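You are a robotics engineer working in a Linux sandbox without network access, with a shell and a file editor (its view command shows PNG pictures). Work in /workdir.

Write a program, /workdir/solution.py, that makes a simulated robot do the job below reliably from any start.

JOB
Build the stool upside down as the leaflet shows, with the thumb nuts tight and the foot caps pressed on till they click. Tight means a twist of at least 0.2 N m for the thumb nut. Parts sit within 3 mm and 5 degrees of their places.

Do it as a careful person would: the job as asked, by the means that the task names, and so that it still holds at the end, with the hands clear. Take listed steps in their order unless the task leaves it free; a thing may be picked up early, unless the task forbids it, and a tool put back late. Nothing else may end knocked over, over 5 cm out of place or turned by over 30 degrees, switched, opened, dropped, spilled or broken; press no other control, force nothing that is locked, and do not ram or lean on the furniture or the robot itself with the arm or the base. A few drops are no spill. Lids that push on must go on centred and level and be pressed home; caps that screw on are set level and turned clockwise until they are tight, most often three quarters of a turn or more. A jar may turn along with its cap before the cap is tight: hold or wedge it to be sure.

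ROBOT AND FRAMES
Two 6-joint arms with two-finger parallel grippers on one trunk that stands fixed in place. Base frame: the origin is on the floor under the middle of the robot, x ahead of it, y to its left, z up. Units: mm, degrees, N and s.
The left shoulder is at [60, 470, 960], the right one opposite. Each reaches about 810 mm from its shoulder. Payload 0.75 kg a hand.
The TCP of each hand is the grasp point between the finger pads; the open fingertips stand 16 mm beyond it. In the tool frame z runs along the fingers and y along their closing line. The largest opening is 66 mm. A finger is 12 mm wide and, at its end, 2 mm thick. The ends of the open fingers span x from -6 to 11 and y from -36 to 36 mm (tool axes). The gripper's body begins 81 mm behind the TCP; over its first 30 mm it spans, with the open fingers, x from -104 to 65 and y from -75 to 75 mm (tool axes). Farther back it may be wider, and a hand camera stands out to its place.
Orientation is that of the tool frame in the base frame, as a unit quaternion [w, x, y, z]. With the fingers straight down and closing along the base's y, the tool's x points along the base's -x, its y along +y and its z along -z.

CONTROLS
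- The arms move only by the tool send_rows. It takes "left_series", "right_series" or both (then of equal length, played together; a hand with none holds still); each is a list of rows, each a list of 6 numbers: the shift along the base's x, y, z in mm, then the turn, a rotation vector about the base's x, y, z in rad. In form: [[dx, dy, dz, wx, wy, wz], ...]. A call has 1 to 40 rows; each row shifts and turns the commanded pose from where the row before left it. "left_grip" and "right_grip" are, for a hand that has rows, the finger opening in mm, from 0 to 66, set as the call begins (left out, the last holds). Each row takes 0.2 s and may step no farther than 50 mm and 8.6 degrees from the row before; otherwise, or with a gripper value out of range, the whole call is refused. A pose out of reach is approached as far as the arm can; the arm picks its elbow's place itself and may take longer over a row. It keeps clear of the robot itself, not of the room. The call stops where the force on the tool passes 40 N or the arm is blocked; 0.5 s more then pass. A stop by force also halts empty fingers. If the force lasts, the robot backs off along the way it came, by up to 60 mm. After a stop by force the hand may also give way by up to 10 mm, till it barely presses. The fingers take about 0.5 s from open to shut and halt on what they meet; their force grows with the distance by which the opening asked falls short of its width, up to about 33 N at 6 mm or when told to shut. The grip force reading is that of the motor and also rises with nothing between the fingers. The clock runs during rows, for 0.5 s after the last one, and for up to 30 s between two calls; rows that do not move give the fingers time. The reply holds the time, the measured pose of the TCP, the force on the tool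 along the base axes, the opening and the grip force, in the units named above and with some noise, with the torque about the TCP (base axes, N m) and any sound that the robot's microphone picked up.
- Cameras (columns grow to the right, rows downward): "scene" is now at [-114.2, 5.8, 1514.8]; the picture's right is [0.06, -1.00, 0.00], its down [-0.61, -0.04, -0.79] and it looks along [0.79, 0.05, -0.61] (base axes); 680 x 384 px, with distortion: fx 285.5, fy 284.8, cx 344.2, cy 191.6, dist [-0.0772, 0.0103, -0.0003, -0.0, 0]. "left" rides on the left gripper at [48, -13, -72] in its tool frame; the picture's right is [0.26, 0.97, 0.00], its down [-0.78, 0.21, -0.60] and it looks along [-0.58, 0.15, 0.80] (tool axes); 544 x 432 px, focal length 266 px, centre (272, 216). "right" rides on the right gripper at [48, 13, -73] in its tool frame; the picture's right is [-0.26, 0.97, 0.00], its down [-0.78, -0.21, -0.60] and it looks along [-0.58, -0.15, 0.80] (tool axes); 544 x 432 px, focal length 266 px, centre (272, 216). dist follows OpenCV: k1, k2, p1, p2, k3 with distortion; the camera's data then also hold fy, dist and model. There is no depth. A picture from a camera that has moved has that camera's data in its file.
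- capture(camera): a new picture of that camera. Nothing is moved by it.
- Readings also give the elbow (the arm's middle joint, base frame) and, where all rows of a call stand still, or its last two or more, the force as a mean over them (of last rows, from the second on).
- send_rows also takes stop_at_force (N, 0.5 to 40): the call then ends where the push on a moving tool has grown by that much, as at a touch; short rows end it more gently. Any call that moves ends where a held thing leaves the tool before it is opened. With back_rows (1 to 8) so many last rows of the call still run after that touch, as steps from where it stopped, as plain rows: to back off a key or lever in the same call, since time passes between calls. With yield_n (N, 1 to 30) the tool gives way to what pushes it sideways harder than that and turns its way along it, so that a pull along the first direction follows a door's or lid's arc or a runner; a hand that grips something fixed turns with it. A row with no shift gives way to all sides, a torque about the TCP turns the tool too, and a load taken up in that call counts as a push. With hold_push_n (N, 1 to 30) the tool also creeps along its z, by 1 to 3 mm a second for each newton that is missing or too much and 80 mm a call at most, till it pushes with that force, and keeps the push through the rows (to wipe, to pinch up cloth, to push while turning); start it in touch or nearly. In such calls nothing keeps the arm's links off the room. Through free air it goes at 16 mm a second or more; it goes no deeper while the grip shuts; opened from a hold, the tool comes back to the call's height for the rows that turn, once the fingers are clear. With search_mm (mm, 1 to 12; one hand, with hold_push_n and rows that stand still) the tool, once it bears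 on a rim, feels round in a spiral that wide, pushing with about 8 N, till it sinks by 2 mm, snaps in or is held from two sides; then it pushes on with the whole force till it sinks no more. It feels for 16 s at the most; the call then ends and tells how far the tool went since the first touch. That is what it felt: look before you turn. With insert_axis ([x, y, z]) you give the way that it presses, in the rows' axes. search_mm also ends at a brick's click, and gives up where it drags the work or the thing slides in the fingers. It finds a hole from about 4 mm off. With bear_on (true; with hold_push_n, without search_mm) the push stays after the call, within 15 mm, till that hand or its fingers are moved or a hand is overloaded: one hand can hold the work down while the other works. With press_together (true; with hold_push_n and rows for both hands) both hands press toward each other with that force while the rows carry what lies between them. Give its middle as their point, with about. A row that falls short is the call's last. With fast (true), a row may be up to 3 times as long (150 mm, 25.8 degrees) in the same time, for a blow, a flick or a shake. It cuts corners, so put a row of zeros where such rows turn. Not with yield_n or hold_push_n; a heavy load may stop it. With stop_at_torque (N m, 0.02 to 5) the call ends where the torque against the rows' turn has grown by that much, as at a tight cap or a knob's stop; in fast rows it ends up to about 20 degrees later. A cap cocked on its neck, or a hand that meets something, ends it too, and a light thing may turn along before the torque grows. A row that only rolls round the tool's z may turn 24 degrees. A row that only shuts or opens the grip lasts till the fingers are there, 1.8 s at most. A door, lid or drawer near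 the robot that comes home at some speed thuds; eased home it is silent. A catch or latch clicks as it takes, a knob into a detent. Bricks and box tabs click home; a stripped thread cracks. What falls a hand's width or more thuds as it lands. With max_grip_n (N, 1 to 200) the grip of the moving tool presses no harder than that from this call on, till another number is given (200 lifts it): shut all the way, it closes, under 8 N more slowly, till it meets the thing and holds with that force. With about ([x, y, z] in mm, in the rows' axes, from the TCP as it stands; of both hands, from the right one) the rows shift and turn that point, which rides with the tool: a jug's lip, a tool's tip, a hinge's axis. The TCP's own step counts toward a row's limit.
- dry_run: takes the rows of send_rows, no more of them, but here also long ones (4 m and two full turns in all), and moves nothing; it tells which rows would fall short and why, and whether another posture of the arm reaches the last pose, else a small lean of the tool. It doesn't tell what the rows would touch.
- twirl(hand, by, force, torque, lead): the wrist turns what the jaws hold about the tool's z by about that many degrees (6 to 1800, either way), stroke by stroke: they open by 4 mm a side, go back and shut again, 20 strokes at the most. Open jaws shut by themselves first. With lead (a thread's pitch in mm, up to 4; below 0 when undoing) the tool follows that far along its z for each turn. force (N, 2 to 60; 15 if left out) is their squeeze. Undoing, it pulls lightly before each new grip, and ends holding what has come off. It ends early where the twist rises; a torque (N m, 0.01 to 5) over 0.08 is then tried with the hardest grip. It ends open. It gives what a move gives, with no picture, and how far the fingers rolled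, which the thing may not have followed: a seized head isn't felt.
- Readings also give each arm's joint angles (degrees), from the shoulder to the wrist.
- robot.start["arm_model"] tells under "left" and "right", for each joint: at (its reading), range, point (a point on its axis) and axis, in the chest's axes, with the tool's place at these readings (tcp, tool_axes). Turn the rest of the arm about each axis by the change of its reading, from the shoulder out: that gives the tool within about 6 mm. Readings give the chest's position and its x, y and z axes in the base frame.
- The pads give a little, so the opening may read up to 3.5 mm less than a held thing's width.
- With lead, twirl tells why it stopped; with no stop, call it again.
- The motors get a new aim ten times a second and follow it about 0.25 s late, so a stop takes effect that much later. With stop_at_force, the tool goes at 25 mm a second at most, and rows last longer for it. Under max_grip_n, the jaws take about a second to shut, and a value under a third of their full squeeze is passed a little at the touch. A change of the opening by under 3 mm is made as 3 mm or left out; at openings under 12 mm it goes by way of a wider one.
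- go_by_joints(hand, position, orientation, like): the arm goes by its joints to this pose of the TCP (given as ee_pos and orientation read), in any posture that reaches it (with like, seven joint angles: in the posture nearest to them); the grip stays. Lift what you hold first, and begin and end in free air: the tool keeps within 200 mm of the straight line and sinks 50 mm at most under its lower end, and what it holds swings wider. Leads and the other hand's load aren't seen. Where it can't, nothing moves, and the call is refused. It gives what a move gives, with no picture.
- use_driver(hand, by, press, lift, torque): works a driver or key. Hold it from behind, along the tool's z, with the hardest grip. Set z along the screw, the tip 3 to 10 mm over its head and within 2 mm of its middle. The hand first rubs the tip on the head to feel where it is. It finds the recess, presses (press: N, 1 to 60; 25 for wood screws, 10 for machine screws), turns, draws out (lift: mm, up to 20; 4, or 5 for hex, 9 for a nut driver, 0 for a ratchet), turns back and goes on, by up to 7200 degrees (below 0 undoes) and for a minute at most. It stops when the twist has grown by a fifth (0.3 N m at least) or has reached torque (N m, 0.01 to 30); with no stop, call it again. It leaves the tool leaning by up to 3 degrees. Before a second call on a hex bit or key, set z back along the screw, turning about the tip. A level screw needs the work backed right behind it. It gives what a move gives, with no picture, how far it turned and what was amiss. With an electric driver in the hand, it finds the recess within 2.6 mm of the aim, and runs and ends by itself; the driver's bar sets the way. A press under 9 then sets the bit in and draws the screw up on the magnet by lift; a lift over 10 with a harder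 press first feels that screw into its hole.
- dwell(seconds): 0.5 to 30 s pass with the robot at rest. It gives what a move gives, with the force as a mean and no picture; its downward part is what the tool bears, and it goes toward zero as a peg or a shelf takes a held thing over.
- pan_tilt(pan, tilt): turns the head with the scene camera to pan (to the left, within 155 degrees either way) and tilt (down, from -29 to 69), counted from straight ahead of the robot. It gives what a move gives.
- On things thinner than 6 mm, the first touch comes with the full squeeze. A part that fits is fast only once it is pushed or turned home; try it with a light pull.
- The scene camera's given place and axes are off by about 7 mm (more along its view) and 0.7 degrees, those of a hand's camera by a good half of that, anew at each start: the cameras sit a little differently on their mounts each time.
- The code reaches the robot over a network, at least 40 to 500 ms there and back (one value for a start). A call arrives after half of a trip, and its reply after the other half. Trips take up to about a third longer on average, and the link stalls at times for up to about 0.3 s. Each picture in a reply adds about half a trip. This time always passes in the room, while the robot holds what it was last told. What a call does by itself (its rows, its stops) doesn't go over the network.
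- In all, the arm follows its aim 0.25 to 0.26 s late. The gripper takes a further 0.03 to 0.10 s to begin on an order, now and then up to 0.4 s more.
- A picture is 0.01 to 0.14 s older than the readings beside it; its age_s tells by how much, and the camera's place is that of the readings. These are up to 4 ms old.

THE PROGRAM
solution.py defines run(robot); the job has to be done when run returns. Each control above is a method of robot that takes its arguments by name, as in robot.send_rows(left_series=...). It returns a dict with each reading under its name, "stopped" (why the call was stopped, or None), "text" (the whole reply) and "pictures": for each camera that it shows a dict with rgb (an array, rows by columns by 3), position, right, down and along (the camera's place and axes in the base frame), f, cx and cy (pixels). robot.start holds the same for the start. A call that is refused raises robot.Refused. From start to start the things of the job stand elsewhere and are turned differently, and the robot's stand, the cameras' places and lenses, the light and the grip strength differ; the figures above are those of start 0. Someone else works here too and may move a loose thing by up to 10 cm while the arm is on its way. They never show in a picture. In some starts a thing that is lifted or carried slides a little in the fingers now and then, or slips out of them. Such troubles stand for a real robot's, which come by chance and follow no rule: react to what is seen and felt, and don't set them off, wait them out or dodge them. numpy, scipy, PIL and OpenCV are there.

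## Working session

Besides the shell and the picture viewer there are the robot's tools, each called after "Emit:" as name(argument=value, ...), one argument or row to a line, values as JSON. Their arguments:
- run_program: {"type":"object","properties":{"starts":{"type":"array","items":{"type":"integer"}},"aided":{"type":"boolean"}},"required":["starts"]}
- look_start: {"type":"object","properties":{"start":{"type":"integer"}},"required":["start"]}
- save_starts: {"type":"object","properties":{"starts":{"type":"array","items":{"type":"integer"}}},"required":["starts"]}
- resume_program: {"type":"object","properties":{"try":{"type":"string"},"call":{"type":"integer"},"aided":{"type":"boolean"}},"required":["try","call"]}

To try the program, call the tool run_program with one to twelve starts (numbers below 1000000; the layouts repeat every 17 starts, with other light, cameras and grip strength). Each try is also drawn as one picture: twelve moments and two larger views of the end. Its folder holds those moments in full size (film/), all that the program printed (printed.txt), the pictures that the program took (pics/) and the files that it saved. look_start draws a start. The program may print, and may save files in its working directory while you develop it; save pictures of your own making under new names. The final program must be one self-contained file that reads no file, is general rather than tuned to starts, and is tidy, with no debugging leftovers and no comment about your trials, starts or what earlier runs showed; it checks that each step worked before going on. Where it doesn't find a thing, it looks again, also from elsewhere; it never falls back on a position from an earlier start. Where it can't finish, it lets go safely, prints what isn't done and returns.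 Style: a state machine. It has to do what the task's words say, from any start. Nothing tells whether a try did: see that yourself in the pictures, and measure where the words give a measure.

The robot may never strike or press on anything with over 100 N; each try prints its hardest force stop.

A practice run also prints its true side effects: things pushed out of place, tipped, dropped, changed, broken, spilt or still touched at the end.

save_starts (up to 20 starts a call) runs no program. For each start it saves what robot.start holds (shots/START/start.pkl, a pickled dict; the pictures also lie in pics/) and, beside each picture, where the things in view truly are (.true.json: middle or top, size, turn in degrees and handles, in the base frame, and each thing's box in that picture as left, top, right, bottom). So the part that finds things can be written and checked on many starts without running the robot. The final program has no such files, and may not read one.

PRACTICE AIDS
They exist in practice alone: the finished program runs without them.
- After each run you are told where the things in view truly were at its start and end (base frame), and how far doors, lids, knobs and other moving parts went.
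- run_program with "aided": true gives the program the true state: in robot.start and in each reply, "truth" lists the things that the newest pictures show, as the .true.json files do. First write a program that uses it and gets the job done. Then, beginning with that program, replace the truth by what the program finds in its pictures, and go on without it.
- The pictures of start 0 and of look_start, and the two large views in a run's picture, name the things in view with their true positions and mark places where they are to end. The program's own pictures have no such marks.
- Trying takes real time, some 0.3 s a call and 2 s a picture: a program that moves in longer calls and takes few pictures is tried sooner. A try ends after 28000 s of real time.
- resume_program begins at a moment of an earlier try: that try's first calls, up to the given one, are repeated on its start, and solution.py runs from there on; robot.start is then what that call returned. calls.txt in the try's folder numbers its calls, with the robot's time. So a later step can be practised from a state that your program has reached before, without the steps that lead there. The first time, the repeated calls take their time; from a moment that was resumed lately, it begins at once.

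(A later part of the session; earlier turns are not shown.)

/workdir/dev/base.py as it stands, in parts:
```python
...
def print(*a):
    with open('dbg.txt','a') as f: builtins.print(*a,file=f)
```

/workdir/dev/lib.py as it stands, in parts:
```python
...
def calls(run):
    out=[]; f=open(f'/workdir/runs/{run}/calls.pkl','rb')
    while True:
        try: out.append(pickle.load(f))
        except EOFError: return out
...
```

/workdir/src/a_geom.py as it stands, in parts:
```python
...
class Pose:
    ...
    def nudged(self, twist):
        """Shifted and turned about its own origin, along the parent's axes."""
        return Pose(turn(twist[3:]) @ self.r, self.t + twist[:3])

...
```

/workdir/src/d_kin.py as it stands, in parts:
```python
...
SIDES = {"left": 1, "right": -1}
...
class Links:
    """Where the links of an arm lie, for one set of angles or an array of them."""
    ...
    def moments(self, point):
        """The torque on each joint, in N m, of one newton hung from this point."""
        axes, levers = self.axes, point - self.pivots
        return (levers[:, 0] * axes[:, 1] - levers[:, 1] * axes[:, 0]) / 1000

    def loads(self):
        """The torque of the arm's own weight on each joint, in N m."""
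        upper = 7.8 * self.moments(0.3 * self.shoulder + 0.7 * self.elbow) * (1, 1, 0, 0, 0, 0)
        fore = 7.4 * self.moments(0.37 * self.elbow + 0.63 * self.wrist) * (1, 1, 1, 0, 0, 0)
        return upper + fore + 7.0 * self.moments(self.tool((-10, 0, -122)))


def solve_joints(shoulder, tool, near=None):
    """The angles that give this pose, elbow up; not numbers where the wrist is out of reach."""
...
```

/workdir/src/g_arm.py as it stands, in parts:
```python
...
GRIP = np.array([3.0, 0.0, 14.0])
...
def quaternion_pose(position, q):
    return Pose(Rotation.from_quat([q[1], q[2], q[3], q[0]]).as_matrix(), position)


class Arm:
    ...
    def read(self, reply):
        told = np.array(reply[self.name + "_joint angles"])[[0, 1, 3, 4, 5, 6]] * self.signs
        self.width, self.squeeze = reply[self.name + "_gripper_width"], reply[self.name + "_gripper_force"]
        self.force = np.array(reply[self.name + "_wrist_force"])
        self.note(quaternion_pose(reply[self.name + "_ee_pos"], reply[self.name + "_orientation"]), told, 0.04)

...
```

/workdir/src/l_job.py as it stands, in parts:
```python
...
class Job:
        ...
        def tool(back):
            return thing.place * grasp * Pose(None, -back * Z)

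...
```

```bash
cd /workdir && cat >> dev/lib.py <<'EOF'
def track(run):
    """per call: hand, q before, q after, aim before, aim after, aim path, reply"""
    out=[]; cmd={}; q={}
    sh={n:np.array([60,470*s,960.]) for n,s in SIDES.items()}; sg={n:np.array([-s,1,1,-s,1,-s]) for n,s in SIDES.items()}
    for c,n,kw,r in calls(run):
        if n=='capture': continue
        new={h:solve_joints(sh[h],quaternion_pose(r[h+'_ee_pos'],r[h+'_orientation']),np.array(r[h+'_joint angles'])[[0,1,3,4,5,6]]*sg[h]) for h in SIDES}
        if n=='go_by_joints': h=kw['hand']; cmd[h]=quaternion_pose(kw['position'],kw['orientation'])
        elif n=='send_rows':
            h='left' if 'left_series' in kw else 'right'
            if h in cmd and h in q:
                path=[solve_joints(sh[h],cmd[h],q[h])]
                for row in kw[h+'_series']: cmd[h]=cmd[h].nudged(np.array(row)); path.append(solve_joints(sh[h],cmd[h],path[-1]))
                out.append(dict(c=c,h=h,q0=q[h],q=new[h],path=np.array(path),r=r,kw=kw,sh=sh[h]))
        q=new
    return out
EOF
cat > /tmp/q.py <<'EOF'
exec(open('/workdir/dev/lib.py').read())
for e in track('024_start7'):
    r=e['r']; h=e['h']
    if 14<r[h+'_gripper_width']<18 and e['c']<130:
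        L=Links(e['sh'],e['q']); m=L.moments(L.tool(GRIP))
        print(e['c'],h[0],'S' if r['stopped'] else ' ','own %.1f m %.2f'%(L.loads()[1],m[1]),'q',e['q'][1:3],'dq',(e['q']-e['q0'])[1:3],'before',(e['q0']-e['path'][0])[1:3],'after',(e['q']-e['path'][-1])[1:3],'F',r[h+'_wrist_force'],'j2',(e['path'][:7,1]-e['q0'][1]).round(1))
EOF
python3 /tmp/q.py
```

```text
32 l   own 8.3 m 0.51 q [43.95 59.92] dq [ 0.13 -0.2 ] before [0.32 0.67] after [0.45 0.47] F [-4.1, 0.1, 3.8] j2 [-0.3 -0.3 -0.3 -0.3]
33 l   own 8.4 m 0.51 q [43.89 55.38] dq [-0.06 -4.55] before [0.45 0.47] after [6.49 0.99] F [5.2, -3.3, -11.8] j2 [-0.5 -2.8 -5.1 -5.6 -5.9 -6.2 -6.4]
35 l S own 8.1 m 0.49 q [41.86 63.67] dq [-2.03  8.29] before [6.49 0.99] after [-7.62 30.59] F [-9.5, 2.8, 1.8] j2 [ -6.5  -7.6 -12.9 -18.8 -17.  -15.3 -14.6]
37 l   own 8.2 m 0.49 q [41.88 60.68] dq [-0.08 -2.76] before [3.   0.22] after [6.19 1.07] F [4.2, -3.0, -11.1] j2 [-3.  -5.2 -5.6 -6.  -6.2 -6.3 -6.3]
38 l S own 8.2 m 0.50 q [41.41 61.64] dq [-0.47  0.96] before [6.19 1.07] after [ 31.22 -43.39] F [-5.4, 1.7, -8.4] j2 [ -6.2  -5.3  -6.6  -9.  -11.3 -13.5 -15.7]
40 l   own 8.2 m 0.50 q [41.93 58.16] dq [-0.02 -3.26] before [3.46 0.32] after [6.12 0.94] F [3.5, -2.3, -11.7] j2 [-3.5 -5.2 -5.6 -5.9 -6.1 -6.1 -6.1]
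41 l   own 8.5 m 0.50 q [45.89 51.03] dq [ 3.95 -7.13] before [6.12 0.94] after [1.06 1.28] F [-6.5, 3.9, -8.6] j2 [-6.1 -0.6  0.8  2.2  2.9  2.9]
43 l   own 8.5 m 0.50 q [47.43 52.8 ] dq [1.54 1.77] before [1.06 1.28] after [1.14 0.08] F [1.3, 0.3, -6.7] j2 [-1.1 -0.7 -0.3  0.1  0.3  0.4  0.4]
44 l   own 8.5 m 0.50 q [47.85 53.01] dq [0.42 0.21] before [1.14 0.08] after [0.85 0.63] F [-0.1, -1.0, -6.3] j2 [-1.1 -0.4 -0.4]
45 l   own 8.5 m 0.50 q [48.03 52.97] dq [ 0.18 -0.05] before [0.85 0.63] after [0.8  1.18] F [-5.4, 3.5, -6.5] j2 [-0.9 -0.6 -0.6]
59 l   own 7.0 m 0.51 q [27.33 86.9 ] dq [ 0.1  -0.16] before [0.67 0.61] after [0.77 0.46] F [0.2, -0.8, 1.4] j2 [-0.7 -0.7 -0.7 -0.7]
60 l   own 6.9 m 0.51 q [24.46 83.26] dq [-2.88 -3.64] before [0.77 0.46] after [4.17 1.29] F [0.7, -0.8, -9.8] j2 [-0.8 -4.9 -5.5 -6.1 -6.5 -6.8 -7. ]
62 l   own 6.8 m 0.45 q [22.56 81.17] dq [-1.9  -2.09] before [4.17 1.29] after [3.72 1.21] F [0.8, -0.3, -9.4] j2 [-4.2 -4.1 -4.2 -4.2 -4.2 -4.3 -4.3]
63 l   own 6.9 m 0.47 q [24.73 85.42] dq [2.17 4.25] before [3.72 1.21] after [0.83 0.38] F [0.6, 0.1, -6.2] j2 [-3.7 -3.8 -3.8 -3.9 -4.  -4.  -1.8]
65 l   own 6.9 m 0.47 q [26.42 86.99] dq [1.69 1.57] before [0.83 0.38] after [0.85 0.26] F [1.0, -0.4, -6.4] j2 [-0.8 -0.3  0.3  0.7  0.8  0.8]
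66 l   own 7.0 m 0.47 q [27.7  86.08] dq [ 1.28 -0.91] before [0.85 0.26] after [0.88 1.09] F [-5.4, 0.8, -7.5] j2 [-0.9  0.4  0.4]
67 l   own 7.0 m 0.48 q [27.88 85.85] dq [ 0.18 -0.24] before [0.88 1.09] after [0.58 1.08] F [-6.5, 1.6, -5.1] j2 [-0.9 -0.4 -0.4]
68 l   own 7.0 m 0.48 q [27.92 85.79] dq [ 0.04 -0.06] before [0.58 1.08] after [ 1.86 -0.06] F [1.5, 1.8, -3.0] j2 [-0.6 -1.8 -1.8]
69 l   own 7.0 m 0.47 q [27.89 86.03] dq [-0.03  0.24] before [ 1.86 -0.06] after [ 2.16 -0.15] F [2.5, 2.6, 1.3] j2 [-1.9 -2.2 -2.2]
70 l   own 7.0 m 0.47 q [27.84 86.08] dq [-0.05  0.05] before [ 2.16 -0.15] after [ 2.65 -0.21] F [6.4, 1.7, -2.3] j2 [-2.2 -2.7 -2.7]
71 l   own 7.0 m 0.47 q [27.76 86.19] dq [-0.07  0.1 ] before [ 2.65 -0.21] after [2.16 0.48] F [0.2, 2.1, -5.7] j2 [-2.6 -2.2 -2.2]
72 l   own 7.0 m 0.47 q [27.59 86.53] dq [-0.17  0.34] before [2.16 0.48] after [1.58 0.  ] F [1.6, 1.6, 4.4] j2 [-2.2 -1.8 -1.8]
73 l   own 7.0 m 0.47 q [27.34 87.  ] dq [-0.25  0.48] before [1.58 0.  ] after [ 1.3  -0.02] F [3.3, 2.7, 6.6] j2 [-1.6 -1.6 -1.6]
74 l   own 7.0 m 0.47 q [27.28 87.1 ] dq [-0.06  0.1 ] before [ 1.3  -0.02] after [ 1.53 -0.2 ] F [6.6, -1.1, 3.4] j2 [-1.3 -1.6 -1.6]
75 l   own 7.0 m 0.47 q [27.18 87.29] dq [-0.1   0.18] before [ 1.53 -0.2 ] after [0.62 1.03] F [-1.9, -1.4, -4.1] j2 [-1.5 -0.7 -0.7]
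76 l   own 7.0 m 0.47 q [27.23 87.23] dq [ 0.05 -0.06] before [0.62 1.03] after [1.41 0.06] F [3.7, -2.0, -0.4] j2 [-0.6 -1.4 -1.4]
77 l   own 7.0 m 0.47 q [27.21 87.33] dq [-0.02  0.11] before [1.41 0.06] after [ 1.19 -0.11] F [2.7, -3.6, 1.2] j2 [-1.4 -1.2 -1.2]
88 l   own 7.7 m 0.47 q [36.45 72.26] dq [0.11 0.02] before [0.01 0.29] after [0.11 0.31] F [-2.2, 0.2, 3.0] j2 [-0. -0. -0. -0.]
89 l   own 7.7 m 0.47 q [34.06 67.83] dq [-2.39 -4.43] before [0.11 0.31] after [4.24 0.9 ] F [1.5, -0.6, -10.5] j2 [-0.1 -4.8 -5.4 -5.8 -6.2 -6.4 -6.6]
91 l   own 8.5 m 0.60 q [42.52 48.78] dq [  8.46 -19.05] before [4.24 0.9 ] after [1.42 1.27] F [-7.4, 3.5, -8.9] j2 [-4.2 -4.5 -4.8 -5.3 -5.7 -6.1 -6.6]
93 l   own 8.5 m 0.60 q [42.92 51.98] dq [0.4 3.2] before [1.42 1.27] after [1.72 0.01] F [1.5, -0.2, -6.6] j2 [-1.4 -1.3 -1.3 -1.3 -1.3]
95 l   own 8.5 m 0.60 q [42.83 51.88] dq [-0.09 -0.1 ] before [1.72 0.01] after [5.1  1.21] F [2.8, -2.6, -9.6] j2 [-1.7 -5.2 -5.2]
97 l   own 8.4 m 0.60 q [41.29 55.54] dq [-1.54  3.66] before [5.1  1.21] after [5.58 0.04] F [12.0, -7.6, -4.5] j2 [-5.1 -7.1 -7.1]
98 l   own 8.4 m 0.60 q [41.2  55.63] dq [-0.09  0.09] before [5.58 0.04] after [5.11 0.31] F [6.4, -4.3, -7.9] j2 [-5.6 -5.2 -5.2]
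99 l   own 8.4 m 0.60 q [41.16 55.65] dq [-0.04  0.01] before [5.11 0.31] after [4.94 0.28] F [8.2, -4.3, -7.2] j2 [-5.1 -5.  -5. ]
100 l   own 8.4 m 0.60 q [41.   55.95] dq [-0.15  0.31] before [4.94 0.28] after [4.85 0.31] F [8.5, -6.5, -4.7] j2 [-4.9 -5.  -5. ]
101 l   own 8.4 m 0.60 q [40.73 56.47] dq [-0.27  0.52] before [4.85 0.31] after [4.63 0.45] F [8.2, -4.8, -7.0] j2 [-4.8 -4.9 -4.9]
102 l   own 8.3 m 0.60 q [40.67 56.6 ] dq [-0.06  0.13] before [4.63 0.45] after [4.6  0.35] F [7.1, -5.0, -8.0] j2 [-4.6 -4.7 -4.7]
103 l   own 8.3 m 0.60 q [40.61 56.75] dq [-0.06  0.15] before [4.6  0.35] after [4.3  0.46] F [5.9, -3.5, -7.2] j2 [-4.6 -4.4 -4.4]
104 l   own 8.3 m 0.60 q [40.55 56.81] dq [-0.06  0.06] before [4.3  0.46] after [4.16 0.45] F [4.2, -2.1, -8.1] j2 [-4.3 -4.2 -4.2]
105 l   own 8.3 m 0.60 q [40.53 57.17] dq [-0.01  0.37] before [4.16 0.45] after [4.48 0.3 ] F [7.6, -3.1, -7.5] j2 [-4.2 -4.5 -4.5]
106 l   own 8.3 m 0.60 q [40.49 58.37] dq [-0.04  1.2 ] before [4.48 0.3 ] after [4.64 0.3 ] F [7.4, -4.1, -7.6] j2 [-4.5 -4.7 -4.7]
107 l   own 8.3 m 0.60 q [40.32 60.45] dq [-0.17  2.08] before [4.64 0.3 ] after [4.36 0.26] F [7.8, -4.6, -6.4] j2 [-4.6 -4.5 -4.5]
108 l   own 8.2 m 0.60 q [39.52 62.33] dq [-0.8   1.87] before [4.36 0.26] after [3.26 0.09] F [6.7, -3.5, -1.4] j2 [-4.4 -4.1 -4.1]
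109 l   own 8.2 m 0.60 q [38.79 63.99] dq [-0.73  1.67] before [3.26 0.09] after [ 2.59 -0.02] F [9.4, -4.2, 1.2] j2 [-3.3 -3.3 -3.3]
110 l   own 8.1 m 0.60 q [38.19 65.4 ] dq [-0.6   1.41] before [ 2.59 -0.02] after [ 2.02 -0.05] F [9.7, -3.7, 4.1] j2 [-2.6 -2.6 -2.6]
111 l   own 8.1 m 0.60 q [37.68 66.6 ] dq [-0.51  1.2 ] before [ 2.02 -0.05] after [ 1.64 -0.17] F [11.5, -2.4, 4.1] j2 [-2.  -2.1 -2.1]
112 l   own 8.1 m 0.60 q [37.31 67.09] dq [-0.38  0.49] before [ 1.64 -0.17] after [ 2.13 -0.5 ] F [12.9, -2.7, 2.9] j2 [-1.6 -2.5 -2.5]
113 l   own 8.0 m 0.59 q [36.78 67.79] dq [-0.52  0.7 ] before [ 2.13 -0.5 ] after [ 1.91 -0.51] F [13.9, -3.2, 4.5] j2 [-2.1 -2.4 -2.4]
114 l   own 8.0 m 0.59 q [36.78 67.78] dq [-0.01 -0.  ] before [ 1.91 -0.51] after [1.03 0.62] F [5.1, 3.3, 1.1] j2 [-1.9 -1.  -1. ]
115 l   own 8.0 m 0.59 q [36.61 68.12] dq [-0.17  0.34] before [1.03 0.62] after [ 1.37 -0.37] F [11.5, -1.3, 6.5] j2 [-1.  -1.5 -1.5]
116 l   own 8.0 m 0.59 q [36.59 68.1 ] dq [-0.02 -0.03] before [ 1.37 -0.37] after [0.83 0.43] F [5.2, 3.9, 2.4] j2 [-1.4 -0.9 -0.9]
117 l   own 8.0 m 0.59 q [36.52 68.21] dq [-0.07  0.11] before [0.83 0.43] after [ 1.57 -0.42] F [13.5, -1.3, 4.7] j2 [-0.8 -1.6 -1.6]
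118 l   own 8.0 m 0.59 q [36.46 68.22] dq [-0.06  0.01] before [ 1.57 -0.42] after [0.78 0.52] F [5.1, 4.7, 1.9] j2 [-1.6 -0.8 -0.8]
119 l   own 8.0 m 0.59 q [36.5  68.12] dq [ 0.04 -0.1 ] before [0.78 0.52] after [ 1.24 -0.65] F [10.4, 0.0, 6.0] j2 [-0.8 -1.2 -1.2]
120 l   own 8.0 m 0.59 q [36.22 68.72] dq [-0.28  0.6 ] before [ 1.24 -0.65] after [ 1.15 -0.72] F [11.1, -1.8, 7.7] j2 [-1.2 -1.4 -1.4]
```

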